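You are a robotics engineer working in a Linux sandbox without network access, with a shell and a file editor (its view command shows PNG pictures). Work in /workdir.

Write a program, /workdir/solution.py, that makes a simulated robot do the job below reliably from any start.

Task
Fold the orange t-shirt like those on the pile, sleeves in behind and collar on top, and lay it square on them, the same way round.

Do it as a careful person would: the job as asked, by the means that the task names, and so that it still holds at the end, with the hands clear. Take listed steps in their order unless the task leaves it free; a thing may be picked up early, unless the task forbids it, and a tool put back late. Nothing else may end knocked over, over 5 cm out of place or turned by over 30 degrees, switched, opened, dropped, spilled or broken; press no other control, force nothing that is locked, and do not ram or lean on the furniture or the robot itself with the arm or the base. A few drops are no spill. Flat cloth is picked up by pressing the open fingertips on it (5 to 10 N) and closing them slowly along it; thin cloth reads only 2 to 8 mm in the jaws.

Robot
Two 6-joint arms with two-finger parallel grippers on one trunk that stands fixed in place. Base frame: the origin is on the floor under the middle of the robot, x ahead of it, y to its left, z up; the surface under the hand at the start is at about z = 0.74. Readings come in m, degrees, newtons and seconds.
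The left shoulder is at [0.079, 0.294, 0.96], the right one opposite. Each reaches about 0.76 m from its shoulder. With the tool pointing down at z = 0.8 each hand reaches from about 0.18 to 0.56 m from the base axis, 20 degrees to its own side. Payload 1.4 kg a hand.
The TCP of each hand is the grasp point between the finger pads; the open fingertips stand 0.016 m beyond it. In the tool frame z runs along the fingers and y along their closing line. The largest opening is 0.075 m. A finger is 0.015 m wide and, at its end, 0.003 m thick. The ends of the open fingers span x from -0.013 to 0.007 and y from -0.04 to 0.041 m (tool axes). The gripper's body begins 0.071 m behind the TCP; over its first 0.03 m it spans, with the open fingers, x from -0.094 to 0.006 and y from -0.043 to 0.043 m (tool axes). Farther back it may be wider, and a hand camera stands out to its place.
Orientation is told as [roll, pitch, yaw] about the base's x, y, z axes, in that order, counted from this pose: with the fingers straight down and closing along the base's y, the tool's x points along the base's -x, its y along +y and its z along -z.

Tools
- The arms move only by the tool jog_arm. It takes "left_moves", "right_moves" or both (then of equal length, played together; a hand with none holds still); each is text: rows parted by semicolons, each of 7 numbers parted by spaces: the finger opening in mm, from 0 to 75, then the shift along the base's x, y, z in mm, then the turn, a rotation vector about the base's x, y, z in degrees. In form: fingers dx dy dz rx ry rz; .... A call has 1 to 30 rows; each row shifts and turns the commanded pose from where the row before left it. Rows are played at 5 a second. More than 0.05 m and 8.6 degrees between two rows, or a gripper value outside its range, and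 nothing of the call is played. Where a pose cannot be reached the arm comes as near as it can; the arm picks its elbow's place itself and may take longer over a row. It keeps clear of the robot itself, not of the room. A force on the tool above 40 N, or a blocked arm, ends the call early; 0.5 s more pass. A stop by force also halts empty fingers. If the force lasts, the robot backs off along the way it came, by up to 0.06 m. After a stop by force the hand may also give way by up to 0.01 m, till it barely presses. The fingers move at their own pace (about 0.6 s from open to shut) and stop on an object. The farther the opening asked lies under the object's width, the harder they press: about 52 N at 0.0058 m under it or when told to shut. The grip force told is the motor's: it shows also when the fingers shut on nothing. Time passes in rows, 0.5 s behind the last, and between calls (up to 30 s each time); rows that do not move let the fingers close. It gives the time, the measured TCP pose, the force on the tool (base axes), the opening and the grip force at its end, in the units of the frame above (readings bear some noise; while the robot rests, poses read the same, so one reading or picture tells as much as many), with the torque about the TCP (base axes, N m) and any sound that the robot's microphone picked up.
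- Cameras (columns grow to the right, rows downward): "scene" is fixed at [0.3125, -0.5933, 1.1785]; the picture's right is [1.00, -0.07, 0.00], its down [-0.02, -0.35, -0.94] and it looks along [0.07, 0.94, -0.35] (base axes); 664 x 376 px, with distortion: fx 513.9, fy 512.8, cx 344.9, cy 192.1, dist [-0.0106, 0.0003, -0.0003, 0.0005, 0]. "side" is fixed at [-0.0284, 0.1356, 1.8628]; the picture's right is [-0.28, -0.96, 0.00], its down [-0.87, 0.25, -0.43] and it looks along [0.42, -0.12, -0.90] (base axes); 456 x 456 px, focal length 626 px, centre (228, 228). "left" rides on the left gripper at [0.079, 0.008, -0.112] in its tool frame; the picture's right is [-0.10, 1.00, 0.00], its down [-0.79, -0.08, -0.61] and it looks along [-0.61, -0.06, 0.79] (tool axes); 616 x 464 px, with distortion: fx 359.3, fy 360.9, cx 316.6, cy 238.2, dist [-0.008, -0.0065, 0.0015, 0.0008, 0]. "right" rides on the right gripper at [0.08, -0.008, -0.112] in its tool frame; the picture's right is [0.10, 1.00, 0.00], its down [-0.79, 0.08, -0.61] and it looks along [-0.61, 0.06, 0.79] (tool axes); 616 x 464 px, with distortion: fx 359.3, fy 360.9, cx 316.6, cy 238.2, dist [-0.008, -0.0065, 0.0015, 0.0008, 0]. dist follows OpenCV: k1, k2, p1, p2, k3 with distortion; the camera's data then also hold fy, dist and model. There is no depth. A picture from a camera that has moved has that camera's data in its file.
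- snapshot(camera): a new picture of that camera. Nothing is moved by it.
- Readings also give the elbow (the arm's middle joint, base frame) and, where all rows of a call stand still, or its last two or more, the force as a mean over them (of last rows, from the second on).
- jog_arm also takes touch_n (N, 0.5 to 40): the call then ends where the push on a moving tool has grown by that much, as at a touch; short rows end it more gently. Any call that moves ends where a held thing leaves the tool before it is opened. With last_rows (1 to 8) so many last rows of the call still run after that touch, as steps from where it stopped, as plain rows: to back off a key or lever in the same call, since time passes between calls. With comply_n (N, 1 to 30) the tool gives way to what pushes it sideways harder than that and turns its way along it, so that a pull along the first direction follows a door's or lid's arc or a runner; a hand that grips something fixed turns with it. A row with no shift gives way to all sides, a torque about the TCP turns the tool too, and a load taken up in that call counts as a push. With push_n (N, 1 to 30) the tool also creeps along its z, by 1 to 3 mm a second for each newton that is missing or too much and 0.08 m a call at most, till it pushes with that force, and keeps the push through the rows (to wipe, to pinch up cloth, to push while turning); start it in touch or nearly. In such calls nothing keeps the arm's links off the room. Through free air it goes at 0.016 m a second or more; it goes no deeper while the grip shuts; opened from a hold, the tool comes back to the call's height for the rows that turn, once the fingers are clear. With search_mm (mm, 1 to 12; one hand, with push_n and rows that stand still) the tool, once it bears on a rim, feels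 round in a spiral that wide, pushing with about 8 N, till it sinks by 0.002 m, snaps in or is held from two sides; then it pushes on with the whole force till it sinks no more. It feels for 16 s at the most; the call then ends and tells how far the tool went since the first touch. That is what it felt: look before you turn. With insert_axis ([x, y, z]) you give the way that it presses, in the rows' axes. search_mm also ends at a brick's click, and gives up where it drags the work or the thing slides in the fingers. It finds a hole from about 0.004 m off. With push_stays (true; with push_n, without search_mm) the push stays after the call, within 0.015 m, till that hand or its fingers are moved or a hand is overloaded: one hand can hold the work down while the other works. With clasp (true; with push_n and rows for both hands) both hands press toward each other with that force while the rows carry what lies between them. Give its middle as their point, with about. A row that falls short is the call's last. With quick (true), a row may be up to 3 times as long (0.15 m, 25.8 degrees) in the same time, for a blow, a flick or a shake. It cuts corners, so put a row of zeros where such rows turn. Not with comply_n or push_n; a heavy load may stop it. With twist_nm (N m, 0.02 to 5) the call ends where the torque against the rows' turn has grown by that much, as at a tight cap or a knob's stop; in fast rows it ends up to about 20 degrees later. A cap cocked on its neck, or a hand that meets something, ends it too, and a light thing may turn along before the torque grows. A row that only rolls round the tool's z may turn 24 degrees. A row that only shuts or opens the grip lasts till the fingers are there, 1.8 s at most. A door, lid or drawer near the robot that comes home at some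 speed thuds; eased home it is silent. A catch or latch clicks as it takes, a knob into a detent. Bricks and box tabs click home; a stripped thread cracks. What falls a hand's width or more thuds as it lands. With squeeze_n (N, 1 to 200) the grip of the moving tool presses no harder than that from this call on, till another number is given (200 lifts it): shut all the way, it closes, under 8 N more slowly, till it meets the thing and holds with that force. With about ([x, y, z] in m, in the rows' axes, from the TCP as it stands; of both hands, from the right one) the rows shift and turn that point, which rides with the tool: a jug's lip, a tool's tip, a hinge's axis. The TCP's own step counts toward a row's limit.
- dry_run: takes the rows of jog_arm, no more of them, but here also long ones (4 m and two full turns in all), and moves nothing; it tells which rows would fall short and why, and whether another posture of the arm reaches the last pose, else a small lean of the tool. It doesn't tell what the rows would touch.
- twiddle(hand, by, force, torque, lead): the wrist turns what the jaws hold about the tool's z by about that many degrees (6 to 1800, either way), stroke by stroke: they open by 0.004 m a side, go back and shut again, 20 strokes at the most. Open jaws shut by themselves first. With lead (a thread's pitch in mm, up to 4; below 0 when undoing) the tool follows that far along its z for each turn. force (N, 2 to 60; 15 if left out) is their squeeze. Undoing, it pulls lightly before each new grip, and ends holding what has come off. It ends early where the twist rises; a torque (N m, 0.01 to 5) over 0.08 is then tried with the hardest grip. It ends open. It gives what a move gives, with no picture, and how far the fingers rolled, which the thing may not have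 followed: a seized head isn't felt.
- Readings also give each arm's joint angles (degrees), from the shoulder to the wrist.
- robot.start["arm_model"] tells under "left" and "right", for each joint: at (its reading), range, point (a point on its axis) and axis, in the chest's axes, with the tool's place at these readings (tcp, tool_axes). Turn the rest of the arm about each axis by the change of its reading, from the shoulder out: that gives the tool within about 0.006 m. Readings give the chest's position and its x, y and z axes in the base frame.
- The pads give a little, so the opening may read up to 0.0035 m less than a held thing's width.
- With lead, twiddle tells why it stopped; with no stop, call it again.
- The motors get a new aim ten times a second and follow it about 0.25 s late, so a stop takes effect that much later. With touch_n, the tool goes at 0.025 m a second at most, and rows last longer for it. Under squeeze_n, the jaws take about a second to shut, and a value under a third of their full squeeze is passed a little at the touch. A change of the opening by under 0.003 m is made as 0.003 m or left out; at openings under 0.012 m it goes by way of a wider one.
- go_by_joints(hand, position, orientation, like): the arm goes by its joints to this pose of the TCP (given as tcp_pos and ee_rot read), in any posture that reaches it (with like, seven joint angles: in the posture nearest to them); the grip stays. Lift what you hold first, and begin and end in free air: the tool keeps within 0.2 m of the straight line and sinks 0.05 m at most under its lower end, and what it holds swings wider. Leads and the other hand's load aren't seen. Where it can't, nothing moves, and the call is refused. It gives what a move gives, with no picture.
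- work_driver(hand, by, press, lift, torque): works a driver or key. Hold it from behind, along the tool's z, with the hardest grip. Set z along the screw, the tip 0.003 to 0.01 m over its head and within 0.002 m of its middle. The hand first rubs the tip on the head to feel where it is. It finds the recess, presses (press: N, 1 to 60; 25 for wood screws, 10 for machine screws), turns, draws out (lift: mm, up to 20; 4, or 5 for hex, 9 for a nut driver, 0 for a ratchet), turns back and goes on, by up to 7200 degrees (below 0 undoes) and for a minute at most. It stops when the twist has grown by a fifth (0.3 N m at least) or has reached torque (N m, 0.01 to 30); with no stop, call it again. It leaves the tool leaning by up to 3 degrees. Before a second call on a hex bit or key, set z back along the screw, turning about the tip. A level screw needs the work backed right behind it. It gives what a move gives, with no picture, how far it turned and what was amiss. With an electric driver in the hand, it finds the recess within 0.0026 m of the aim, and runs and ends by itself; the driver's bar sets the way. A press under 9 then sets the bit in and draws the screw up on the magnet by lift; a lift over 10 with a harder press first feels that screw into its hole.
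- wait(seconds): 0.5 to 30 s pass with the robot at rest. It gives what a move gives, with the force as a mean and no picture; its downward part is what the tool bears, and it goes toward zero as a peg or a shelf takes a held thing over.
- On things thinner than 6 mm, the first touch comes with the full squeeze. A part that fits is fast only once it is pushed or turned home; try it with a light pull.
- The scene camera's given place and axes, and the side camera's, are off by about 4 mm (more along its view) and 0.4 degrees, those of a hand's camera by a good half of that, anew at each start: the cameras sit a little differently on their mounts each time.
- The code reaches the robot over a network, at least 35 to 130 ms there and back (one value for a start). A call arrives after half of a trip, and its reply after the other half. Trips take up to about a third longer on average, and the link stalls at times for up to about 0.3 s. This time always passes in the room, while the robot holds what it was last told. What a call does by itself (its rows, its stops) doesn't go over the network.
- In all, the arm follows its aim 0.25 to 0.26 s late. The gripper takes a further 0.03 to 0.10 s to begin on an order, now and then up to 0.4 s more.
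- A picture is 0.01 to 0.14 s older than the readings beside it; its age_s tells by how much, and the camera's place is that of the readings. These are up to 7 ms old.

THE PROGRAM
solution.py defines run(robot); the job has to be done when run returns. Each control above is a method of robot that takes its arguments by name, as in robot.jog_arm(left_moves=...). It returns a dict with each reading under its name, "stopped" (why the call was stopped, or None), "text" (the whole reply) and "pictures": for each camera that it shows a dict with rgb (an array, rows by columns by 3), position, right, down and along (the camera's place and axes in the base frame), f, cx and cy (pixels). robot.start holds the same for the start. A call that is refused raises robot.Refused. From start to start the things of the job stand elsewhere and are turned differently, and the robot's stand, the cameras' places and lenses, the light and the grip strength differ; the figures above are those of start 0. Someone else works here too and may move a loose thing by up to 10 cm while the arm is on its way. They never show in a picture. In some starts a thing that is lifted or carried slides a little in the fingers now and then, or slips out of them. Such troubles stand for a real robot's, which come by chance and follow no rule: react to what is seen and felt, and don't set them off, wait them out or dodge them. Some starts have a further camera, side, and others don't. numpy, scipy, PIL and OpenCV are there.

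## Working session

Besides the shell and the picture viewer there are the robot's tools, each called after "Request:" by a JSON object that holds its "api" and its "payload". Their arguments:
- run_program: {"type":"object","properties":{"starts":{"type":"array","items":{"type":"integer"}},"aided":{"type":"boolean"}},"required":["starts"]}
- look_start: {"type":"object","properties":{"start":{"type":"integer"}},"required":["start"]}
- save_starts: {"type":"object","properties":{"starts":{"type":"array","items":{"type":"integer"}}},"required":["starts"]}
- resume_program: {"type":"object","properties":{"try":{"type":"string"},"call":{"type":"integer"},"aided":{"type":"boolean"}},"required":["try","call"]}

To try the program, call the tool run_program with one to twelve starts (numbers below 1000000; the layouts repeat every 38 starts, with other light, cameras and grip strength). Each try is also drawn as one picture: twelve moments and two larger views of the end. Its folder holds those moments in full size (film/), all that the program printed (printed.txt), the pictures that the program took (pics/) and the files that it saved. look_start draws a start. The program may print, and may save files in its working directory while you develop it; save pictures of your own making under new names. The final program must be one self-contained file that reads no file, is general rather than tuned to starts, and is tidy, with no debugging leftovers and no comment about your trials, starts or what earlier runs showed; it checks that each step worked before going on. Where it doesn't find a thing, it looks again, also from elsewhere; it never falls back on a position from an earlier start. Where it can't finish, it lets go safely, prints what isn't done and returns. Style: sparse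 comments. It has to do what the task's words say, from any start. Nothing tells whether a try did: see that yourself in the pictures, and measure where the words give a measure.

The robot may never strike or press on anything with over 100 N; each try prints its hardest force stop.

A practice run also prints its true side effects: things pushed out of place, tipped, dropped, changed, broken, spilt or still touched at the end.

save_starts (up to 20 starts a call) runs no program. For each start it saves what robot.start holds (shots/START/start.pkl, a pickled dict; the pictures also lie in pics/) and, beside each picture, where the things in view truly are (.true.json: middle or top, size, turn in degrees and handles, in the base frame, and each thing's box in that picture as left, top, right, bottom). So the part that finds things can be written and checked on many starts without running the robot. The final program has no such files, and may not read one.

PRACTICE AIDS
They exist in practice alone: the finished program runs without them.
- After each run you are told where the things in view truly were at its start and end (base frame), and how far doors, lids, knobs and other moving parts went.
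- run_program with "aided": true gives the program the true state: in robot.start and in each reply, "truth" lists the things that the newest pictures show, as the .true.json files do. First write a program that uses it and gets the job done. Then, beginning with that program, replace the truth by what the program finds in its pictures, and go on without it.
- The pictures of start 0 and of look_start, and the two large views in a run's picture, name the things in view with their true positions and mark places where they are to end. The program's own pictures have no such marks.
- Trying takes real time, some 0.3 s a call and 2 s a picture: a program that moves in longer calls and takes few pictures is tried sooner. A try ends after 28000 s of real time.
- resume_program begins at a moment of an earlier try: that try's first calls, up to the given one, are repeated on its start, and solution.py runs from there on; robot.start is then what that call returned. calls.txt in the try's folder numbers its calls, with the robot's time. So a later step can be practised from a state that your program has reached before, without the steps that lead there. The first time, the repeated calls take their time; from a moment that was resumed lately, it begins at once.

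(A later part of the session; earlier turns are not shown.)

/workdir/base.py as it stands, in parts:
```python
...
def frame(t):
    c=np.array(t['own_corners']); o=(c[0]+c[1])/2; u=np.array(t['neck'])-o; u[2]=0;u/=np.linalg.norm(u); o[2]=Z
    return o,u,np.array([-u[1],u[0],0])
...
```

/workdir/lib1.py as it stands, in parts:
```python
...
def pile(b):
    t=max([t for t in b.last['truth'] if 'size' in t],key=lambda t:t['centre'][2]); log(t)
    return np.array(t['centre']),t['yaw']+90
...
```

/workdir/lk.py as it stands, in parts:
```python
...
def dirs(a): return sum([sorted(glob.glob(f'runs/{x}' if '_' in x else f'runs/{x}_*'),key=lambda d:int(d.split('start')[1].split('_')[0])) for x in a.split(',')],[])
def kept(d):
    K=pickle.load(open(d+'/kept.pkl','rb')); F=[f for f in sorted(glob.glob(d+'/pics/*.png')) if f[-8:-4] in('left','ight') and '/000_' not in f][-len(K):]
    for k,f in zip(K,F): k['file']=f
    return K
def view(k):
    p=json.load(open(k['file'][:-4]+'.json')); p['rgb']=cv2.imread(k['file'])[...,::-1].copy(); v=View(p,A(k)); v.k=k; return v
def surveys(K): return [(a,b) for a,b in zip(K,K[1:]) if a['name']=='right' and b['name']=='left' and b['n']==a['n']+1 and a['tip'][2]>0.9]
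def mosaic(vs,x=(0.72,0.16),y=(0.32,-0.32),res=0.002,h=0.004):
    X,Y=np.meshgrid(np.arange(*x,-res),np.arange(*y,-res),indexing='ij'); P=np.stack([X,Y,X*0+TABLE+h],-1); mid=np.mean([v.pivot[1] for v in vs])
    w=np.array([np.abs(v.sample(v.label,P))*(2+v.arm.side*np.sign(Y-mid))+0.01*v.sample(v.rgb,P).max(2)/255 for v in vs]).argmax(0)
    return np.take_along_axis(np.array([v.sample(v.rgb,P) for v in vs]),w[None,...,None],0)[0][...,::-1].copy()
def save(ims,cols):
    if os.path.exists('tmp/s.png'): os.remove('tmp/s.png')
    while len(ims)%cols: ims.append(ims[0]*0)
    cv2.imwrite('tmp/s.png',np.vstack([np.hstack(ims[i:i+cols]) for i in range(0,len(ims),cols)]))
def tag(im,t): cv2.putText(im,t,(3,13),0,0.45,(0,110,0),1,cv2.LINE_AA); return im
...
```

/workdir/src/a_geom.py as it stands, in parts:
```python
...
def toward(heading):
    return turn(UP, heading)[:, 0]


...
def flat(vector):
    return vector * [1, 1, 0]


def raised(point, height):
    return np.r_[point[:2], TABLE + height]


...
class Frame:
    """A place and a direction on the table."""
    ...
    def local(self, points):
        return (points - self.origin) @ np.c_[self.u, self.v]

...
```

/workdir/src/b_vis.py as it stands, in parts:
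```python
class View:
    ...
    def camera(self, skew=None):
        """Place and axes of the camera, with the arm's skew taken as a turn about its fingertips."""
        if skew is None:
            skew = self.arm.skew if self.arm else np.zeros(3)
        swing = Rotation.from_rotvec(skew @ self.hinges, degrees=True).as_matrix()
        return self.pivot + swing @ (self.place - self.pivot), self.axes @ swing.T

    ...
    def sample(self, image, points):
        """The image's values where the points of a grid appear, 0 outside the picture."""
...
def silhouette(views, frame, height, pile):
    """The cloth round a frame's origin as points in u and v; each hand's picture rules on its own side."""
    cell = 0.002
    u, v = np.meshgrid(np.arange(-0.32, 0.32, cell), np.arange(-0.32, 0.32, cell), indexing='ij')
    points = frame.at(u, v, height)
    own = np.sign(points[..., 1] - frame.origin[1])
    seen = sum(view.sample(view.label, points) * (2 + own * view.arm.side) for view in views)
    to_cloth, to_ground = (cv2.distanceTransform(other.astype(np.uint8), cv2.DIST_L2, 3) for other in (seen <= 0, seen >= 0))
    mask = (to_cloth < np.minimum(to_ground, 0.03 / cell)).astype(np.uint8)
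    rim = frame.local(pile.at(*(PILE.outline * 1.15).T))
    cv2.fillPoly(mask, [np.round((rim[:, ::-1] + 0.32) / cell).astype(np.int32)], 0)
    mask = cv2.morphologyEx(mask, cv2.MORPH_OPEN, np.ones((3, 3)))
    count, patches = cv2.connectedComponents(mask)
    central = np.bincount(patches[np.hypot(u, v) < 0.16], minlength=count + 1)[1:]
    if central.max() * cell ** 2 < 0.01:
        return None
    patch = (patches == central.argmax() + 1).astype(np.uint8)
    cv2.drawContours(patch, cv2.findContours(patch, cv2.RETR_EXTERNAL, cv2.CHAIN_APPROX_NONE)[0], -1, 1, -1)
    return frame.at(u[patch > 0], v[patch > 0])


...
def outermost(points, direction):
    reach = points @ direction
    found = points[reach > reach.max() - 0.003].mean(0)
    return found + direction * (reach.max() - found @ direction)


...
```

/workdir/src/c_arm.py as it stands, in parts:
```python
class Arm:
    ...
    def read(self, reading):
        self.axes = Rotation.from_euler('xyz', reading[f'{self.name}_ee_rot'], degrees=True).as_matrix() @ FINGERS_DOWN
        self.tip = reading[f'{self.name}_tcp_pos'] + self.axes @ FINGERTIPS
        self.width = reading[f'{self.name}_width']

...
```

```bash
cd /workdir; cat src/e_job.py dev.py build.py lk.py
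```

```text
def course(packet, goal, lead):
    """Places and headings of a hand that tows a packet by the point `lead` (u, v) from one frame to another.

    The packet trails like a cart with its axle TRAIL behind the hand.
    """
    first, last = toward(packet.yaw + heading_of(lead)), toward(goal.yaw + heading_of(lead))
    start, end = packet.at(*lead) - TRAIL * first, goal.at(*lead) - (TRAIL + 0.05) * last
    handle = 0.36 * np.linalg.norm(end - start)
    share = np.linspace(0, 1, 28)[:, None]
    axle = ((1 - share)**3 * start + 3 * share * (1 - share)**2 * (start + handle * first)
            + 3 * share**2 * (1 - share) * (end - handle * last) + share**3 * end)
    axle = np.vstack([axle, end + np.outer(shares(5) * 0.05, last)])
    ways = np.gradient(axle, axis=0)
    ways /= np.linalg.norm(ways, axis=1, keepdims=True)
    return axle + TRAIL * ways, ways


class Job:
    def __init__(self, rig):
        self.rig = rig
        self.shirt = self.pile = self.table_edge = None
        self.packet = self.packet_shape = None

    def find_shirt(self, views):
        guess = self.shirt or Frame(np.array([0.27, 0, 0]), 0)
        for offset in (0, 0.1, -0.1, 0):
            rough = search(views, SHIRT, guess, 0.3, 45) if views else guess
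            views = self.rig.survey(rough.at(0.18, 0) if rough else guess.at(0.18, offset))
            rough = search(views, SHIRT, rough or guess, 0.2, 45)
            if rough:
                self.shirt, quality = match(views, SHIRT, rough, calibrate=True)
                note('shirt', self.shirt, quality, [arm.skew for arm in self.rig.arms], error(self.shirt, 'shirt'))  #dev
                if quality > 0.7:
                    return views
            views += self.rig.look_round()
        raise Trouble('the shirt was not found lying flat')

    def find_pile(self):
        guess = self.pile or Frame(np.array([0.42, -0.45, 0]), -10)
        cloth = (self.packet, self.packet_shape) if self.packet else (self.shirt, SHIRT)
        for offset in (0, 0, -0.12, 0.12, 0):
            view = self.rig.overlook(guess.at(0, offset), guess.yaw)
            rough = search([view], PILE, Frame(guess.origin, 0), 0.25, 45, cloth)
            if rough:
                pile, quality = match([view], PILE, rough)
                note('pile', pile, quality, error(pile, 'pile'))  #dev
                if quality > 0.8 and pile.gap(guess)[0] < 0.035 and pile.gap(guess)[1] < 8 and not offset:
                    self.pile = pile
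                    return
                guess = pile if quality > 0.6 else rough
        raise Trouble('the pile was not found')

    def pile_side(self):
        return self.pile.at(*PILE.outline.T)[:, 1].max()

    def cloth(self, middle, height):
        for offset in (0, 0.06, -0.06):
            points = silhouette(self.rig.survey(middle + [offset, 0, 0]), Frame(middle, 0), height, self.pile)
            if points is not None:
                return points
        raise Trouble('the shirt was lost from sight')

    def prepare(self):
        """Find the things and slide the shirt to where both hands reach all of it."""
        views = self.find_shirt([View(picture, getattr(self.rig, name, None))
                                 for name, picture in self.rig.robot.start['pictures'].items()])
        self.table_edge = table_edge(views + self.rig.look_round(), self.shirt.at(*SHIRT.outline.T)[:, 0].min())
        self.find_pile()
        goal = Frame(np.array([max(0.23, self.table_edge + 0.004), max(0, self.pile_side() + 0.275), 0]), 0)
        note('edge', self.table_edge, 'goal', goal)  #dev
        for distance, angle in ((0.012, 3), (0.02, 4), (0.025, 5), (0.03, 6), (0.03, 6)):
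            if np.less(self.shirt.gap(goal), (distance, angle)).all():
                return
            drag(self.rig, self.shirt, goal)
            self.shirt = goal
            self.find_shirt([])
        raise Trouble('the shirt could not be slid within reach')

    def fold_hem(self, arm, corner):
        rig, shirt = self.rig, self.shirt
        out, axes = arm.side * shirt.v, pointed(upright(shirt.yaw), -shirt.u, 8)
        held = pinch(rig, arm, corner, out, EDGE_GRIP, axes, 0.018 * shirt.u)
        if held is None:
            return
        end = shirt.at(0.018, arm.side * 0.042)

        def pose(tip, roll, opening=0):
            rolled = pointed(axes, out, roll)
            return arm.pose(tip, rolled, opening, rolled[:, 1])

        if carry(rig, {arm: [pose(tip, 27 * share - 5) for share, tip in arc(held, end, 0.018, 12)]}):
            rig.play({arm: [pose(end - out * inward + UP * height, roll, 0.024) for inward, height, roll in (
                (0, 0.018, 22), (0, 0.018, 22), (0.008, 0.019, 22), (0.016, 0.02, 22), (0.025, 0.021, 22),
                (0.025, 0.045, 16), (0.025, 0.07, 10))]})

    def fold_in(self, arm, corner, end):
        """Lay a corner that lies outside the fold line onto the shirt's back, and stroke it flat."""
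        rig, shirt = self.rig, self.shirt
        out = arm.side * shirt.v
        held = pinch(rig, arm, corner, out, EDGE_GRIP)
        if held is None:
            return

        def pose(tip, roll, opening=0):
            rolled = pointed(upright(shirt.yaw), out, roll)
            return arm.pose(tip, rolled, opening, rolled[:, 1])

        if carry(rig, {arm: [pose(tip, 20 * share - 5) for share, tip in arc(held, end, 0.02, 20)]}):
            rig.play({arm: [pose(end - out * inward + UP * height, roll, opening) for inward, height, roll, opening in (
                (0.004, 0.02, 13, 0.008), (0.008, 0.02, 12, 0.016), (0.012, 0.02, 10, 0.024), (0.018, 0.012, 8, 0.024),
                (0.028, 0.008, 4, 0.024), (0.04, 0.008, 0, 0.024), (0.04, 0.008, 0, 0.024), (0.045, 0.023, 0, 0.024),
                (0.04, 0.045, 0, 0.024), (0.025, 0.08, 0, 0.024))]})

    def fold_side(self, arm):
        shirt, other = self.shirt, self.rig.left if arm is self.rig.right else self.rig.right
        out = arm.side * shirt.v
        self.rig.park(other)
        self.fold_hem(arm, shirt.at(0, arm.side * 0.1665))
        for _ in range(5):
            cloth = self.cloth(shirt.at(0.2, 0), 0.005)
            u, v = (shirt.local(cloth) * [1, arm.side]).T
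            note('profile', arm.name, [v[abs(u - a) < 0.01].max(initial=0) for a in (0.02, 0.1, 0.2, 0.3, 0.38)], v.max(), u[v.argmax()])  #dev
            if v.max() < HALF_WIDTH + 0.025:
                return
            self.rig.park(other)
            corner = outermost(cloth, out)
            if v[u < 0.06].max(initial=0) > HALF_WIDTH + 0.035:
                self.fold_hem(arm, outermost(cloth[u < 0.1], unit(out - shirt.u)))
            elif v.max() > 0.19:
                self.fold_in(arm, corner, shirt.at(0.336, arm.side * (2 * HALF_WIDTH - 0.223)))
            else:
                self.fold_in(arm, corner, corner - out * (2 * (v.max() - HALF_WIDTH) - EDGE_GRIP.depth))
        raise Trouble(f'the {arm.name} side could not be folded in')

    def fold_sides(self):
        self.fold_side(self.rig.right)
        shirt, quality = match([self.rig.look(arm) for arm in self.rig.arms], Shape(SHIRT.outline[:11], SHIRT.heights),
                               self.shirt)
        note('left half', shirt, quality, shirt.gap(self.shirt))  #dev
        if quality > 0.6:
            self.shirt = shirt
        self.fold_side(self.rig.left)

    def fold_half(self):
        """Bring the shoulders over to the hem, which turns the chest and the collar up."""
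        rig = self.rig
        middle = self.shirt.at(0.22, 0)
        for _ in range(4):
            cloth = self.cloth(middle, 0.006)
            frame, size = box(cloth, 0)
            middle = frame.origin
            note('strip', frame, size)  #dev
            if size[0] < 0.3:
                self.packet = Frame(middle, frame.yaw + 180)
                self.packet_shape = traced(cloth, self.packet, [0.008, 0.02])
                return
            if abs(middle[1]) > 0.035:
                rig.park(rig.right)
                shove(rig, rig.left, middle, middle * [1, 0, 1])
                middle = middle * [1, 0, 1]
                continue
            u, v = frame.local(cloth).T
            self.bring_over(Frame(frame.at(np.percentile(u[abs(v) < 0.07], 0.5), 0), frame.yaw), cloth)
        raise Trouble('the shirt could not be folded in half')

    def bring_over(self, strip, cloth):
        rig = self.rig
        rig.travel({arm: arm.pose(strip.at(0.3, arm.side * 0.17, 0.11), upright(strip.yaw - arm.side * 32), 0.03)
                    for arm in rig.arms})
        paths, ends = {}, {}
        for arm in rig.arms:
            out = toward(strip.yaw + arm.side * 58)
            held = pinch(rig, arm, outermost(cloth, out), out, SHOULDER_GRIP)
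            if held is None:
                return let_go(rig, *rig.arms)
            end = strip.at(0.04, strip.local(held)[1] + arm.side * 0.004)
            axes = pointed(pointed(upright(strip.yaw - arm.side * 90), -arm.side * strip.v, 20), strip.u, 5)
            paths[arm] = [arm.pose(tip, blend(arm.aim.axes, axes, share), 0) for share, tip in arc(held, end, 0.028, 26)]
            ends[arm] = [Pose(end - strip.u * onward + UP * height, axes, opening) for onward, height, opening in (
                (0.003, 0.028, 0.01), (0.007, 0.028, 0.018), (0.012, 0.028, 0.024), (0.02, 0.022, 0.024),
                (0.032, 0.022, 0.024), (0.04, 0.032, 0.024), (0.04, 0.07, 0.024), (0.02, 0.11, 0.024))]
        if carry(rig, paths):
            rig.play(ends)

    def find_packet(self, guess):
        for offset in (0, 0, 0.08, -0.08):
            bearing = self.rig.right.bearing(guess.origin)
            view = self.rig.overlook(guess.origin + offset * toward(bearing + 90), bearing)
            rough = search([view], self.packet_shape, guess, 0.15, 36, (self.pile, PILE))
            if rough:
                packet, quality = match([view], self.packet_shape, rough)
                note('packet', packet, quality, packet.gap(guess), error(packet, 'packet'))  #dev
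                if quality > 0.5 and packet.gap(guess)[0] < 0.06:
                    self.packet = packet
                    return
                guess = packet
        raise Trouble('the folded shirt was lost from sight')

    def leads(self):
        """The packet's two right corners, and the points near them by which it can be towed."""
        outline = self.packet_shape.outline
        corners = [outermost(outline, toward(heading)[:2]) for heading in (-138, -42)]
        return [(corner, corner - unit(corner) * PACKET_GRIP.depth) for corner in corners]

    def effort(self, start, corner, lead):
        """How hard a tow from a frame onto the pile is; under 2 is sound."""
        arm = self.rig.right
        places, ways = course(start, self.pile, lead)
        bends = np.linalg.norm(np.diff(ways, axis=0), axis=1)
        clearance = outside(self.pile.local(start.at(*self.packet_shape.outline.T)), PILE.outline).min()
        return (bends.sum() * 0.4 + 4 * bends.max() + 8 * max(0, arm.radius(places).max() - 0.58)
                + 10 * max(0, arm.radius(places[0]) - 0.5) + 10 * max(0, arm.radius(start.origin) - 0.5)
                + 40 * max(0, 0.06 - clearance)
                + 30 * max(0, self.table_edge + 0.15 - start.origin[0]) + FAR_LEAD * (lead[0] > 0))

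    def line_up(self):
        """Turn the packet round and slide it beside the pile. Gives the corner to tow it by."""
        rig, arm = self.rig, self.rig.right
        rig.park(rig.left)
        self.find_pile()
        effort, start, corner, lead = min(
            ((self.effort(start, *way), start, *way) for way in self.leads() for start in (
                Frame(self.pile.origin + distance * toward(bearing), self.pile.yaw + yaw)
                for distance in (0.32, 0.36) for bearing in range(45, 136, 6) for yaw in range(-80, 81, 8))),
            key=lambda plan: plan[0])
        note('plan', effort, start, corner)  #dev
        floor = raised([max(0.4, self.table_edge + 0.17), max(-0.05, self.pile_side() + 0.17)], 0)
        for _ in range(8):
            spin = wrapped(start.yaw - self.packet.yaw)
            there = np.linalg.norm(self.packet.origin - start.origin) < 0.05
            if there and self.effort(self.packet, corner, lead) < effort + 0.45:
                return corner, lead
            if abs(spin) > 8:
                goal = Frame(floor if arm.radius(start.origin) > 0.49 or not there else start.origin,
                             self.packet.yaw + np.clip(spin, -150, 150))
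            else:
                goal = Frame(start.origin, self.packet.yaw)
            if goal.yaw != self.packet.yaw and arm.radius(self.packet.origin) > 0.51:
                goal = Frame(floor, self.packet.yaw)
            shove(rig, arm, self.packet.origin, goal.origin, (goal.yaw - self.packet.yaw) / 0.9)
            self.find_packet(goal)
        raise Trouble('the folded shirt could not be brought beside the pile')

    def tow(self, corner, lead):
        rig, arm = self.rig, self.rig.right
        out = unit(flat(self.packet.at(*corner) - self.packet.origin))
        held = pinch(rig, arm, self.packet.at(*corner), out, PACKET_GRIP)
        if held is None:
            return
        places, ways = course(Frame(self.packet.origin + held - self.packet.at(*lead), self.packet.yaw), self.pile, lead)
        run = np.cumsum(np.linalg.norm(np.diff(places, axis=0, prepend=places[:1]), axis=1))

        def pose(tip, way, tilt, opening=0):
            return arm.pose(tip, pointed(upright(heading_of(way) + 90), -way, tilt), opening)

        stages = [0, 0.02, 0.06, run[-1] - 0.08, run[-1]]
        heights = np.interp(run, stages, [0, 0.032, PILE_TOP + 0.022, PILE_TOP + 0.022, PILE_TOP + 0.014])
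        tilts = np.interp(run, stages, [15, 22, 35, 35, 20])
        path = [pose(raised(place, height), way, tilt) for place, height, way, tilt in zip(places, heights, ways, tilts)]
        if not carry(rig, {arm: path[1:]}):
            return
        rig.settle({arm: places[-1]}, 0.003)
        peek(rig, arm)  #dev
        end, way = arm.aim.tip, ways[-1]
        rig.play({arm: [pose(end + way * onward + UP * height, way, tilt, opening) for onward, height, tilt, opening in (
            (0, 0, 20, 0.012), (0.004, 0.002, 20, 0.022), (0.012, 0.003, 20, 0.026), (0.022, 0.004, 20, 0.026),
            (0.035, 0.006, 14, 0.026), (0.05, 0.02, 8, 0.026), (0.05, 0.05, 0, 0.026), (0.03, 0.09, 0, 0.026))]})

    def stack(self):
        self.tow(*self.line_up())


def run(robot):
    rig = Rig(robot)
    job = Job(rig)
    steps = [(job.prepare, 'bringing the shirt within reach'), (job.fold_sides, 'folding the sleeves in'),
             (job.fold_half, 'folding the shirt in half'), (job.stack, 'laying it on the pile')]
    steps = staged(job, steps)  #dev
    try:
        while steps:
            steps[0][0]()
            steps.pop(0)
    except (Trouble, robot.Refused) as trouble:
        print(f'Stopped, because {trouble}. Not done: ' + ', '.join(name for _, name in steps))
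        let_go(rig, *rig.arms)
    inspect(job)  #dev
    rig.park(*rig.arms)


import pickle, traceback
FAR_LEAD = 0.1
KEPT, LAST = [], {}
def fmt(x):
    if isinstance(x, Frame): return f'<{x.origin[0]:.3f} {x.origin[1]:.3f} {x.yaw:.1f}>'
    if isinstance(x, (list, tuple, np.ndarray)): return '[' + ' '.join(fmt(v) for v in x) + ']'
    if isinstance(x, (float, np.floating)): return f'{x:.3f}'
    return str(x)
def note(*a):
    with open('log.txt', 'a') as f: print('#', *map(fmt, a), file=f)
def trace(rig, paths, r):
    with open('log.txt', 'a') as f:
        import sys
        who = [sys._getframe(i).f_code.co_name for i in (2, 3)]
        for arm in paths:
            print(LAST['n'], r['time_s'], *who, arm.name[0], fmt(arm.aim.tip), 'err', ((arm.tip - arm.aim.tip) * 1000).round().astype(int), np.round(r[arm.name + '_ee_rot']).astype(int), 'F', np.round(r[arm.name + '_contact_force']).astype(int), 'w', arm.width, file=f)
        bad = [k + str(v) for k, v in r.items() if 'out of reach' in k]
        if bad or r['stopped']: print('# STOP', bad, r['stopped'], file=f)
def keep(arm, r):
    KEPT.append(dict(n=LAST['n'], name=arm.name, tip=arm.tip, axes=arm.axes, skew=arm.skew, truth=r.get('truth')))
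    for t in r.get('truth') or []:
        if 'own_corners' in t: LAST['shirt'] = t
    p = [t for t in r.get('truth') or [] if 'size' in t and 'own_corners' not in t]
    if p: LAST['pile'] = max(p, key=lambda t: t['centre'][2])
def peek(rig, arm): rig.look(arm)
def error(f, what):
    t = LAST.get('pile' if what == 'pile' else 'shirt')
    if not t: return ''
    if what == 'pile': T = Frame(np.array(t['centre']), t['yaw'] + 90)
    else:
        c = np.array(t['own_corners']); o = (c[0] + c[1]) / 2
        T = Frame(o, heading_of(t['neck'] - o)) if what == 'shirt' else Frame(np.array(t['centre']), heading_of(np.array(t['neck']) - t['centre']))
    return 'err ' + str(np.r_[T.local(f.origin) * 1000, wrapped(f.yaw - T.yaw)].round(1))
def staged(job, steps):
    if RESUME:
        for k, v in RESUME['job'].items():
            setattr(job, k, Frame(np.array(v[1]), v[2]) if isinstance(v, list) and v[0] == 'F' else Shape(np.array(v[1]), v[2]) if isinstance(v, list) else v)
        for arm, s in zip(job.rig.arms, RESUME['skew']): arm.skew, arm.doubt = np.array(s), 1.0
    def wrap(i, f):
        def g():
            f()
            st = {k: ['F', v.origin.round(4).tolist(), float(v.yaw)] if isinstance(v, Frame) else ['S', v.outline.round(4).tolist(), v.heights] if isinstance(v, Shape) else None if v is None else float(v) for k, v in vars(job).items() if k != 'rig'}
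            with open('state.txt', 'a') as o: print(dict(stage=i + 1, call=LAST['n'], job=st, skew=[a.skew.round(2).tolist() for a in job.rig.arms]), file=o)
            note('STAGE', i + 1, 'call', LAST['n'], {k: v for k, v in LAST.get('shirt', {}).items() if k != 'name'})
        return g
    return [(wrap(i, f), n) for i, (f, n) in enumerate(steps)][RESUME['stage'] if RESUME else 0:UNTIL]
def inspect(job):
    if UNTIL < 4 or not job.pile: return
    rig, p = job.rig, job.pile
    rig.overlook(p.origin, p.yaw)
    for s in (-1, 1):
        rig.travel({rig.right: rig.right.pose(p.at(-0.04, s * 0.11, 0.17), upright(np.clip(p.yaw - s * 65, rig.right.bearing(p.origin) - 75, rig.right.bearing(p.origin) + 75)), 0.075)}, 0.14); rig.look(rig.right)
    note('END', LAST.get('shirt'), LAST.get('pile'))
class Counted:
    def __init__(s, r):
        s.r, s.Refused, s.start = r, r.Refused, dict(r.start)
        s.start.setdefault('arm_model', MODEL); s.start.setdefault('pictures', {})
        if RESUME: s.start['pictures'] = dict(scene=0)
        LAST['n'] = RESUME['call'] if RESUME else 0
    def __getattr__(s, k):
        def call(**kw):
            LAST['n'] += 1; return getattr(s.r, k)(**kw)
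        return call
main = run
def run(robot):
    try: main(Counted(robot))
    except Exception as e:
        note(traceback.format_exc()); print('ERR', repr(e)[:200])
    pickle.dump(KEPT, open('kept.pkl', 'wb'))
import sys,glob,re
src=''.join(open(f).read() for f in sorted(glob.glob('src/*.py')))
a=dict(x.split('=',1) for x in sys.argv[1:] if '=' in x)
if 'final' in sys.argv:
    src=''.join(l for l in src.splitlines(True) if not l.rstrip().endswith('#dev')).rstrip()+'\n'
else:
    res=None
    if 'resume' in a:
        d,st=a['resume'].split(':'); res=[s for s in map(eval,open(glob.glob(f'runs/{d}')[0]+'/state.txt')) if s['stage']==int(st)][0]; print('resume call',res['call'])
    src+=[l for l in open('base.py') if l.startswith('MODEL')][0]+f"\nRESUME={res}\nUNTIL={a.get('until',4)}\n"+open('dev.py').read()+a.get('extra','').replace(';;','\n')+'\n'
open('solution.py','w').write(src); compile(src,'solution.py','exec')
# rectified mosaics of kept hand views:  python3 lk.py RUN cols "selector" "x=,y=,res=,h="
import sys,glob,pickle,json,os
exec(open('src/a_geom.py').read()); exec(open('src/b_vis.py').read())
class A:
    def __init__(s,k): s.name=k['name']; s.side=1 if s.name=='left' else -1; s.base=np.array([0.06,0.3*s.side,0.74]); s.skew=k['skew']; s.doubt=1; s.tip=k['tip']; s.axes=k['axes']
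    def hinges(s):
        n=unit(np.cross(UP,s.tip-s.base)); z=s.axes[:,2]; return np.array([n,unit(np.cross(n,z)),z])
def dirs(a): return sum([sorted(glob.glob(f'runs/{x}' if '_' in x else f'runs/{x}_*'),key=lambda d:int(d.split('start')[1].split('_')[0])) for x in a.split(',')],[])
def kept(d):
    K=pickle.load(open(d+'/kept.pkl','rb')); F=[f for f in sorted(glob.glob(d+'/pics/*.png')) if f[-8:-4] in('left','ight') and '/000_' not in f][-len(K):]
    for k,f in zip(K,F): k['file']=f
    return K
def view(k):
    p=json.load(open(k['file'][:-4]+'.json')); p['rgb']=cv2.imread(k['file'])[...,::-1].copy(); v=View(p,A(k)); v.k=k; return v
def surveys(K): return [(a,b) for a,b in zip(K,K[1:]) if a['name']=='right' and b['name']=='left' and b['n']==a['n']+1 and a['tip'][2]>0.9]
def mosaic(vs,x=(0.72,0.16),y=(0.32,-0.32),res=0.002,h=0.004):
    X,Y=np.meshgrid(np.arange(*x,-res),np.arange(*y,-res),indexing='ij'); P=np.stack([X,Y,X*0+TABLE+h],-1); mid=np.mean([v.pivot[1] for v in vs])
    w=np.array([np.abs(v.sample(v.label,P))*(2+v.arm.side*np.sign(Y-mid))+0.01*v.sample(v.rgb,P).max(2)/255 for v in vs]).argmax(0)
    return np.take_along_axis(np.array([v.sample(v.rgb,P) for v in vs]),w[None,...,None],0)[0][...,::-1].copy()
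def save(ims,cols):
    if os.path.exists('tmp/s.png'): os.remove('tmp/s.png')
    while len(ims)%cols: ims.append(ims[0]*0)
    cv2.imwrite('tmp/s.png',np.vstack([np.hstack(ims[i:i+cols]) for i in range(0,len(ims),cols)]))
def tag(im,t): cv2.putText(im,t,(3,13),0,0.45,(0,110,0),1,cv2.LINE_AA); return im
if __name__=='__main__':
    a=sys.argv[1:]; kw=eval('dict('+(a[3] if len(a)>3 else '')+')'); ims=[]
    for d in dirs(a[0]):
        S=surveys(kept(d))
        for p in eval('S'+a[2]): ims.append(tag(mosaic([view(k) for k in p],**kw),f"{d[14:]} #{p[0]['n']}"))
    save(ims,int(a[1]))
```

```bash
cd /workdir; for s in 27 0 3; do echo == $s; grep '^#' runs/032_start$s/log.txt | cut -c1-330 | tail -n +8; done; ls runs/032_start27 runs/032_start27/film; nproc
```

```text
== 27
# corner right [0.223 -0.165 0.740] [0.224 -0.172 0.740]
# profile right [0.094 0.099 0.118 0.235 0.158] 0.235 0.288
# corner right [0.514 -0.244 0.740] [0.511 -0.241 0.740]
# profile right [0.094 0.098 0.098 0.095 0.100] 0.107 0.171
# left half <0.227 -0.008 -1.8> 0.888 [0.009 0.046]
# corner left [0.232 0.158 0.740] [0.230 0.160 0.740]
# profile left [0.097 0.103 0.104 0.233 0.170] 0.233 0.297
# corner left [0.527 0.216 0.740] [0.521 0.219 0.740]
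# profile left [0.095 0.095 0.094 0.095 0.096] 0.100 0.255
# STAGE 2 call 83 {'centre': [0.457, -0.007, 0.747], 'corners': [[0.232, 0.081, 0.745], [0.225, -0.09, 0.749], [0.643, -0.099, 0.747], [0.65, 0.08, 0.75]], 'top_z': 0.767, 'own_corners': [[0.233, -0.023, 0.756], [0.242, 0.014, 0.752], [0.565, -0.066, 0.762], [0.567, 0.033, 0.756]], 'lies_open': 0.53, 'neck': [0.655, -0.008, 0.74
# strip <0.440 -0.010 -1.5> [0.428 0.185]
# corner right [0.637 -0.105 0.740] [0.640 -0.100 0.740]
# corner left [0.651 0.073 0.740] [0.655 0.078 0.740]
# strip <0.326 -0.006 -4.0> [0.213 0.204]
# STAGE 3 call 109 {'centre': [0.339, -0.004, 0.754], 'corners': [[0.23, -0.09, 0.746], [0.426, -0.1, 0.764], [0.44, 0.086, 0.749], [0.239, 0.082, 0.742]], 'top_z': 0.783, 'own_corners': [[0.238, -0.025, 0.752], [0.247, 0.018, 0.749], [0.332, -0.017, 0.745], [0.339, 0.015, 0.753]], 'lies_open': 0.27, 'neck': [0.23, 0.011, 0.75]}
# pile <0.302 -0.476 4.1> 0.964 err [5.5 8.5 0.1]
# plan 0.099 <0.556 -0.222 4.1> [-0.106 -0.097]
# packet <0.396 -0.016 58.0> 0.399 [0.034 31.959] err [14.4 -9.9  6.6]
# packet <0.380 -0.013 60.7> 0.460 [0.016 2.767] err [6.8 4.5 9.4]
# packet <0.413 -0.043 61.2> 0.672 [0.045 0.503] err [  3.7 -40.4   9.9]
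# packet <0.406 0.001 11.1> 0.669 [0.051 6.990] err [15.4  5.3  4.7]
# packet <0.523 -0.213 10.0> 0.378 [0.035 1.084] err [-10.7   6.3   3.7]
# packet <0.553 -0.215 9.2> 0.576 [0.031 0.849] err [19.6  0.5  2.8]
# corner right [0.465 -0.328 0.740] [0.456 -0.324 0.740]
# STAGE 4 call 156 {'centre': [0.281, -0.486, 0.793], 'corners': [[0.176, -0.414, 0.795], [0.226, -0.593, 0.793], [0.393, -0.562, 0.788], [0.368, -0.372, 0.776]], 'top_z': 0.817, 'own_corners': [[0.371, -0.444, 0.796], [0.376, -0.477, 0.79], [0.292, -0.463, 0.786], [0.29, -0.502, 0.793]], 'lies_open': 0.28, 'neck': [0.39, -0.481
# END {'name': 'orange t-shirt', 'centre': [0.281, -0.486, 0.793], 'corners': [[0.176, -0.414, 0.795], [0.203, -0.592, 0.783], [0.392, -0.563, 0.787], [0.368, -0.372, 0.776]], 'top_z': 0.817, 'own_corners': [[0.372, -0.444, 0.796], [0.376, -0.477, 0.79], [0.292, -0.463, 0.786], [0.29, -0.502, 0.793]], 'lies_open': 0.28, 'neck': 
== 0
# corner right [0.222 -0.158 0.740] [0.221 -0.161 0.740]
# profile right [0.096 0.108 0.176 0.242 0.148] 0.246 0.278
# corner right [0.503 -0.238 0.740] [0.501 -0.237 0.740]
# profile right [0.098 0.104 0.090 0.094 0.104] 0.104 0.090
# left half <0.223 -0.003 -0.3> 0.827 [0.011 0.283]
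# corner left [0.224 0.164 0.740] [0.224 0.167 0.740]
# profile left [0.097 0.106 0.116 0.241 0.169] 0.241 0.295
# corner left [0.518 0.236 0.740] [0.522 0.237 0.740]
# profile left [0.099 0.106 0.110 0.106 0.105] 0.114 0.231
# STAGE 2 call 82 {'centre': [0.446, 0.009, 0.747], 'corners': [[0.223, -0.077, 0.752], [0.62, -0.099, 0.747], [0.638, 0.097, 0.751], [0.221, 0.093, 0.745]], 'top_z': 0.774, 'own_corners': [[0.231, -0.01, 0.755], [0.24, 0.027, 0.752], [0.556, -0.044, 0.756], [0.557, 0.049, 0.751]], 'lies_open': 0.54, 'neck': [0.641, 0.0, 0.742]}
# strip <0.429 0.006 -1.0> [0.423 0.195]
# corner right [0.615 -0.102 0.740] [0.618 -0.102 0.740]
# corner left [0.634 0.096 0.740] [0.654 0.074 0.740]
# strip <0.308 0.001 0.0> [0.216 0.225]
# STAGE 3 call 109 {'centre': [0.316, 0.009, 0.753], 'corners': [[0.21, 0.108, 0.758], [0.219, -0.09, 0.741], [0.399, -0.088, 0.765], [0.417, 0.11, 0.75]], 'top_z': 0.781, 'own_corners': [[0.229, -0.005, 0.75], [0.24, 0.038, 0.748], [0.283, -0.02, 0.756], [0.291, 0.019, 0.749]], 'lies_open': 0.29, 'neck': [0.209, 0.017, 0.736]}
# pile <0.419 -0.390 -26.5> 0.973 err [-2.5  1.8  1.5]
# plan 0.470 <0.400 -0.031 -58.5> [0.111 -0.115]
# packet <0.403 0.007 302.6> 0.571 [0.057 1.143] err [-4.  16.9  9.3]
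# corner right [0.366 -0.148 0.740] [0.389 -0.144 0.740]
# MISS
# corner right [0.389 -0.144 0.740] [0.354 -0.145 0.740]
# STAGE 4 call 146 {'centre': [0.41, -0.328, 0.778], 'corners': [[0.316, -0.272, 0.754], [0.429, -0.531, 0.801], [0.499, -0.51, 0.785], [0.459, -0.166, 0.742]], 'top_z': 0.815, 'own_corners': [[0.435, -0.23, 0.749], [0.389, -0.269, 0.757], [0.475, -0.396, 0.783], [0.404, -0.247, 0.749]], 'lies_open': 0.37, 'neck': [0.502, -0.454
# END {'name': 'orange t-shirt', 'centre': [0.41, -0.327, 0.777], 'corners': [[0.308, -0.286, 0.758], [0.446, -0.545, 0.786], [0.5, -0.509, 0.782], [0.459, -0.166, 0.742]], 'top_z': 0.815, 'own_corners': [[0.435, -0.23, 0.749], [0.39, -0.269, 0.757], [0.476, -0.396, 0.783], [0.404, -0.247, 0.75]], 'lies_open': 0.38, 'neck': [0.5
== 3
# corner right [0.231 -0.176 0.740] [0.247 -0.173 0.740]
# profile right [0.096 0.104 0.126 0.240 0.164] 0.240 0.297
# corner right [0.526 -0.243 0.740] [0.522 -0.250 0.740]
# profile right [0.100 0.106 0.094 0.096 0.104] 0.106 0.118
# left half <0.234 -0.033 2.3> 0.885 [0.024 0.968]
# corner left [0.228 0.134 0.740] [0.219 0.141 0.740]
# profile left [0.099 0.110 0.126 0.246 0.177] 0.246 0.300
# corner left [0.527 0.225 0.740] [0.526 0.225 0.740]
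# profile left [0.097 0.090 0.092 0.088 0.091] 0.098 0.040
# STAGE 2 call 88 {'centre': [0.458, -0.021, 0.748], 'corners': [[0.232, 0.062, 0.764], [0.236, -0.104, 0.742], [0.637, -0.125, 0.748], [0.644, 0.074, 0.746]], 'top_z': 0.775, 'own_corners': [[0.238, -0.053, 0.76], [0.255, -0.003, 0.753], [0.584, -0.067, 0.759], [0.569, 0.019, 0.749]], 'lies_open': 0.52, 'neck': [0.651, -0.027, 
# strip <0.446 -0.023 -0.5> [0.420 0.185]
# corner right [0.637 -0.118 0.740] [0.650 -0.111 0.740]
# corner left [0.645 0.074 0.740] None
# strip <0.450 -0.025 0.0> [0.425 0.181]
# corner right [0.641 -0.111 0.740] [0.654 -0.107 0.740]
# corner left [0.653 0.069 0.740] None
# strip <0.456 -0.026 0.0> [0.425 0.184]
# corner right [0.646 -0.109 0.740] [0.663 -0.100 0.740]
# corner left [0.657 0.069 0.740] [0.664 0.060 0.740]
# strip <0.346 -0.023 0.0> [0.210 0.208]
# STAGE 3 call 147 {'centre': [0.354, -0.015, 0.753], 'corners': [[0.24, 0.075, 0.746], [0.236, -0.103, 0.753], [0.447, -0.115, 0.758], [0.444, 0.08, 0.747]], 'top_z': 0.784, 'own_corners': [[0.246, -0.049, 0.749], [0.256, 0.001, 0.749], [0.339, -0.033, 0.745], [0.373, 0.007, 0.755]], 'lies_open': 0.29, 'neck': [0.254, -0.021, 0
# pile <0.405 -0.512 3.0> 0.972 err [ 1.4 -6.1  1. ]
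# plan 0.447 <0.550 -0.227 35.0> [-0.099 -0.100]
# packet <0.426 -0.021 54.7> 0.577 [0.039 19.726] err [31.2  3.3  0.3]
# packet <0.406 -0.038 35.9> 0.638 [0.014 0.913] err [29.8  7.3  0.3]
# packet <0.541 -0.242 35.0> 0.843 [0.017 0.897] err [ 15.6 -16.6   0.7]
# corner right [0.518 -0.381 0.740] None
# STAGE 4 call 174 {'centre': [0.519, -0.237, 0.752], 'corners': [[0.386, -0.201, 0.756], [0.494, -0.365, 0.747], [0.667, -0.248, 0.748], [0.572, -0.097, 0.753]], 'top_z': 0.783, 'own_corners': [[0.593, -0.148, 0.749], [0.613, -0.196, 0.749], [0.523, -0.213, 0.745], [0.514, -0.268, 0.751]], 'lies_open': 0.3, 'neck': [0.601, -0.1
# END {'name': 'orange t-shirt', 'centre': [0.519, -0.237, 0.752], 'corners': [[0.386, -0.201, 0.756], [0.494, -0.365, 0.747], [0.667, -0.248, 0.748], [0.572, -0.097, 0.753]], 'top_z': 0.783, 'own_corners': [[0.593, -0.148, 0.749], [0.613, -0.196, 0.749], [0.523, -0.213, 0.745], [0.514, -0.268, 0.751]], 'lies_open': 0.3, 'neck':
runs/032_start27:
calls.txt
film
film.png
kept.pkl
log.txt
pics
printed.txt
solution.py
state.txt

runs/032_start27/film:
00_0s.png
01_17s.png
02_36s.png
03_53s.png
04_70s.png
05_90s.png
06_109s.png
07_131s.png
08_157s.png
09_188s.png
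10_222s.png
11_263s.png
2
```

```bash
cd /workdir; cat > endv.py <<'E'
import sys
from lk import *
ims=[]
for d in dirs(sys.argv[1]):
    K=kept(d)[-3:]
    for k in K: ims.append(tag(cv2.resize(cv2.imread(k['file'])[::-1,::-1],None,fx=float(sys.argv[2]),fy=float(sys.argv[2]),interpolation=cv2.INTER_AREA),d[9:]))
save(ims,int(sys.argv[3]))
E
python3 endv.py 032_start27,032_start0 0.7 3
```

```text
(no output)
```

View /workdir/tmp/s.png

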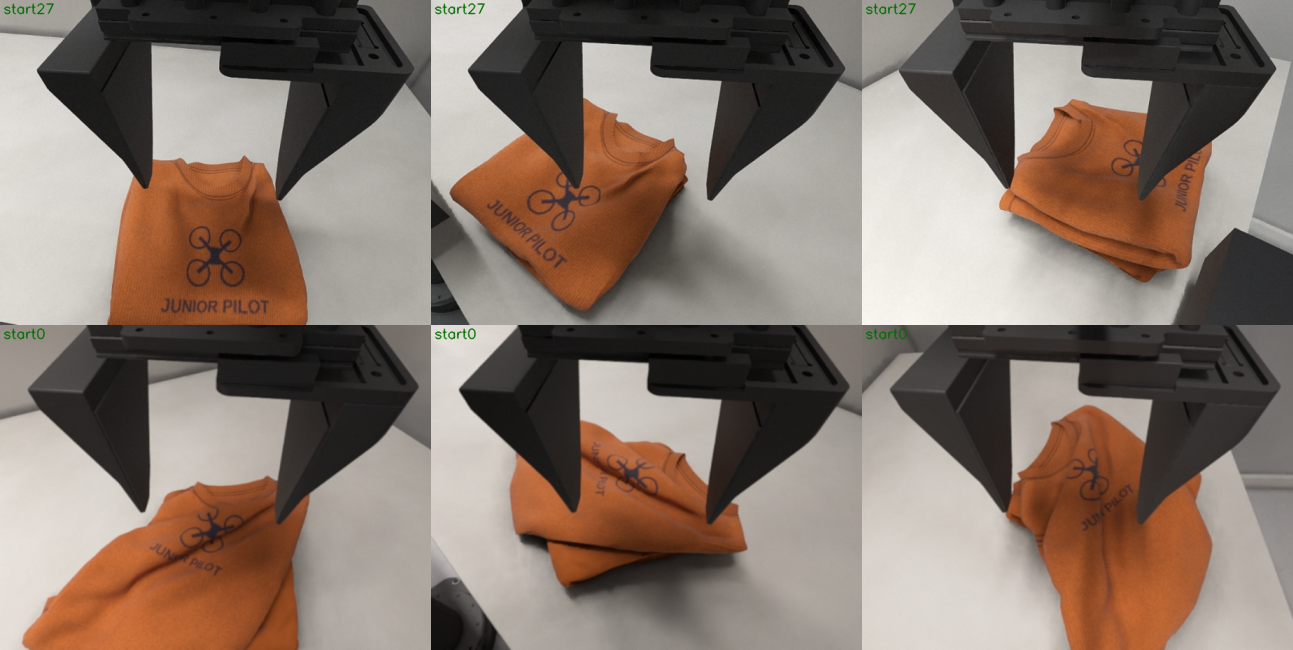

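```bash
cd /workdir; python3 - <<'E'
s=open('src/b_vis.py').read()
a=s.index("    own = np.sign(points[..., 1] - frame.origin[1])"); b=s.index("    rim = frame.local(pile.at")
s=s[:a]+'''    right, left = (view.sample(view.label, points) for view in views)
    own, other = np.where(points[..., 1] < frame.origin[1], [right, left], [left, right])
    cloth, ground = own > 0, (own < 0) | ((own == 0) & (other < 0))
    to_cloth, to_ground = (cv2.distanceTransform((~part).astype(np.uint8), cv2.DIST_L2, 3) for part in (cloth, ground))
    mask = (to_cloth < np.minimum(to_ground, 0.06 / cell)).astype(np.uint8)
'''+s[b:]
open('src/b_vis.py','w').write(s)
E
cat > t1.py <<'E'
from lk import *
ims=[]
for d in dirs(sys.argv[1]):
    S=surveys(kept(d)); st=eval(open(d+'/state.txt').readline()); pile=Frame(np.array(st['job']['pile'][1]),st['job']['pile'][2])
    for p in [p for p in S if p[0]['n']>st['call']][eval(sys.argv[2])]:
        vs=[view(k) for k in p]; mid=(vs[0].pivot+vs[1].pivot)/2
        im=mosaic(vs,res=0.0025,y=(0.28,-0.28)); c=silhouette(vs,Frame(mid,0),0.005,pile)
        m=np.zeros(im.shape[:2],np.uint8); r=np.clip(((0.72-c[:,0])/0.0025).round().astype(int),0,m.shape[0]-1); q=np.clip(((0.28-c[:,1])/0.0025).round().astype(int),0,m.shape[1]-1); m[r,q]=1
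        cv2.drawContours(im,cv2.findContours(m,cv2.RETR_EXTERNAL,cv2.CHAIN_APPROX_NONE)[0],-1,(255,0,0),1); ims.append(tag(im,d[14:]+' %d'%p[0]['n']))
save(ims,6)
E
python3 t1.py 032_start8,032_start33,032_start27 'slice(0,6)'
```

```text
(no output)
```

View /workdir/tmp/s.png

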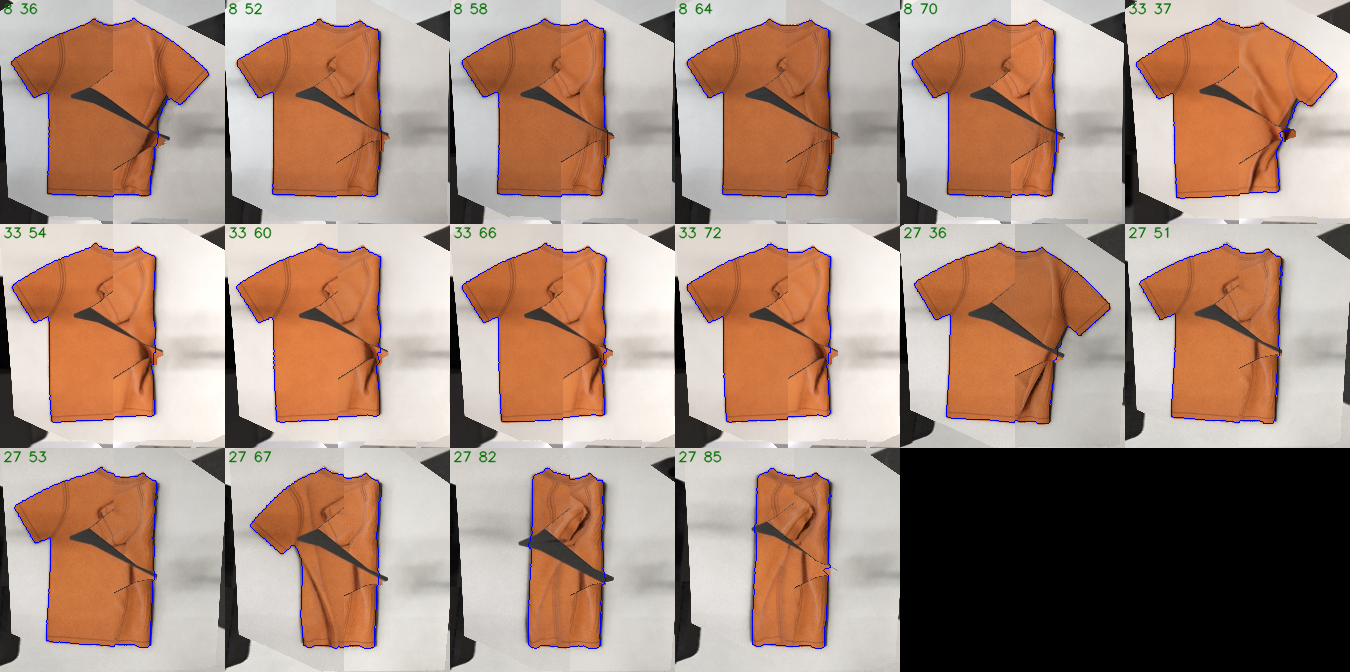

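```bash
cd /workdir; cat > t2.py <<'E'
from lk import *
np.set_printoptions(precision=0,suppress=True)
def tr(k): return [t for t in k['truth'] if 'own_corners' in t][0]
ims=[]
for d in dirs('032'):
    st=[eval(l) for l in open(d+'/state.txt')]
    if len(st)<2: continue
    K=[k for k in kept(d) if k['n']>st[1]['call'] and k['tip'][0]>0.55][:4]
    c0=np.array(tr(K[0])['corners'])
    for k in K:
        if k['tip'][2]<0.765: continue
        s=1 if k['name']=='left' else -1; out=toward(58*s); C=np.array(tr(k)['corners']); c=C[(C@out).argmax()]; cb=c0[(c0@out).argmax()]
        v=view(k); r=[]
        for h in (0.003,0.01,0.016):
            p=v.ground(v.rim,h); p=p[np.linalg.norm(flat(p-c),axis=1)<0.05]; r.append((outermost(p,out)-c)[:2]*1000)
        print(d[9:],k['name'],'moved',(c-cb)*1000,'z',round(c[2]-0.74,3),'est',*r, 'cam',(v.place-c)*1000)
        im=cv2.imread(k['file']); 
        for q,col in ((raised(c,0.003),(255,0,0)),):
            place,axes=v.camera(); x=(q-place)@axes.T; px=(v.lens@(x/x[2]))[:2]; cv2.circle(im,tuple(px.round().astype(int)),4,col,-1)
        ims.append(tag(cv2.resize(im[::-1,::-1][120:],None,fx=0.52,fy=0.52,interpolation=cv2.INTER_AREA),d[9:]+k['name']))
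save(ims,4)
E
python3 t2.py
```

```text
start0 right moved [0. 0. 0.] z 0.007 est [-2. -3.] [-8. -8.] [-13. -12.] cam [-115.  -81.  125.]
start0 left moved [ 9. -9. -8.] z 0.003 est [  9. -15.] [ 1. -8.] [-5. -2.] cam [-124.   97.  118.]
start3 right moved [0. 0. 0.] z 0.008 est [15. 15.] [7. 9.] [1. 5.] cam [-113.  -77.  115.]
start3 left moved [7. 1. 0.] z 0.006 est [  8. -16.] [  0. -10.] [-7. -4.] cam [-120.   86.  106.]
start3 right moved [ 1.  5. -2.] z 0.006 est [16. 13.] [9. 8.] [3. 4.] cam [-107.  -75.  117.]
start6 right moved [0. 0. 0.] z 0.006 est [16. 18.] [ 9. 12.] [3. 7.] cam [-109.  -73.  118.]
start6 right moved [0. 0. 0.] z 0.006 est [17. 20.] [ 9. 14.] [3. 9.] cam [-112.  -69.  116.]
start6 left moved [9. 1. 1.] z 0.004 est [ 12. -18.] [  3. -10.] [-5. -4.] cam [-134.   90.  104.]
start14 right moved [0. 0. 0.] z 0.002 est [9. 6.] [1. 1.] [-5. -3.] cam [-119.  -74.  119.]
start14 left moved [10. -3.  1.] z 0.004 est [ 31. -33.] [ 20. -23.] [ 10. -15.] cam [-127.   97.   87.]
start14 right moved [2. 6. 3.] z 0.005 est [7. 6.] [-1.  1.] [-6. -3.] cam [-121.  -76.  116.]
start27 right moved [0. 0. 0.] z 0.007 est [-3. -1.] [-11.  -7.] [-18. -13.] cam [-119.  -88.  109.]
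start27 left moved [ 6. -1.  0.] z 0.01 est [-1. -1.] [-10.   6.] [-18.  12.] cam [-123.   87.   94.]
start35 right moved [0. 0. 0.] z 0.009 est [3. 8.] [-3.  4.] [-9.  0.] cam [-119.  -74.  122.]
start35 left moved [ 7. -1.  0.] z 0.003 est [ 17. -22.] [  8. -14.] [ 1. -7.] cam [-120.   97.  105.]
start35 right moved [0. 9. 0.] z 0.009 est [ 3. 12.] [-4.  7.] [-8.  4.] cam [-121.  -73.  120.]
```

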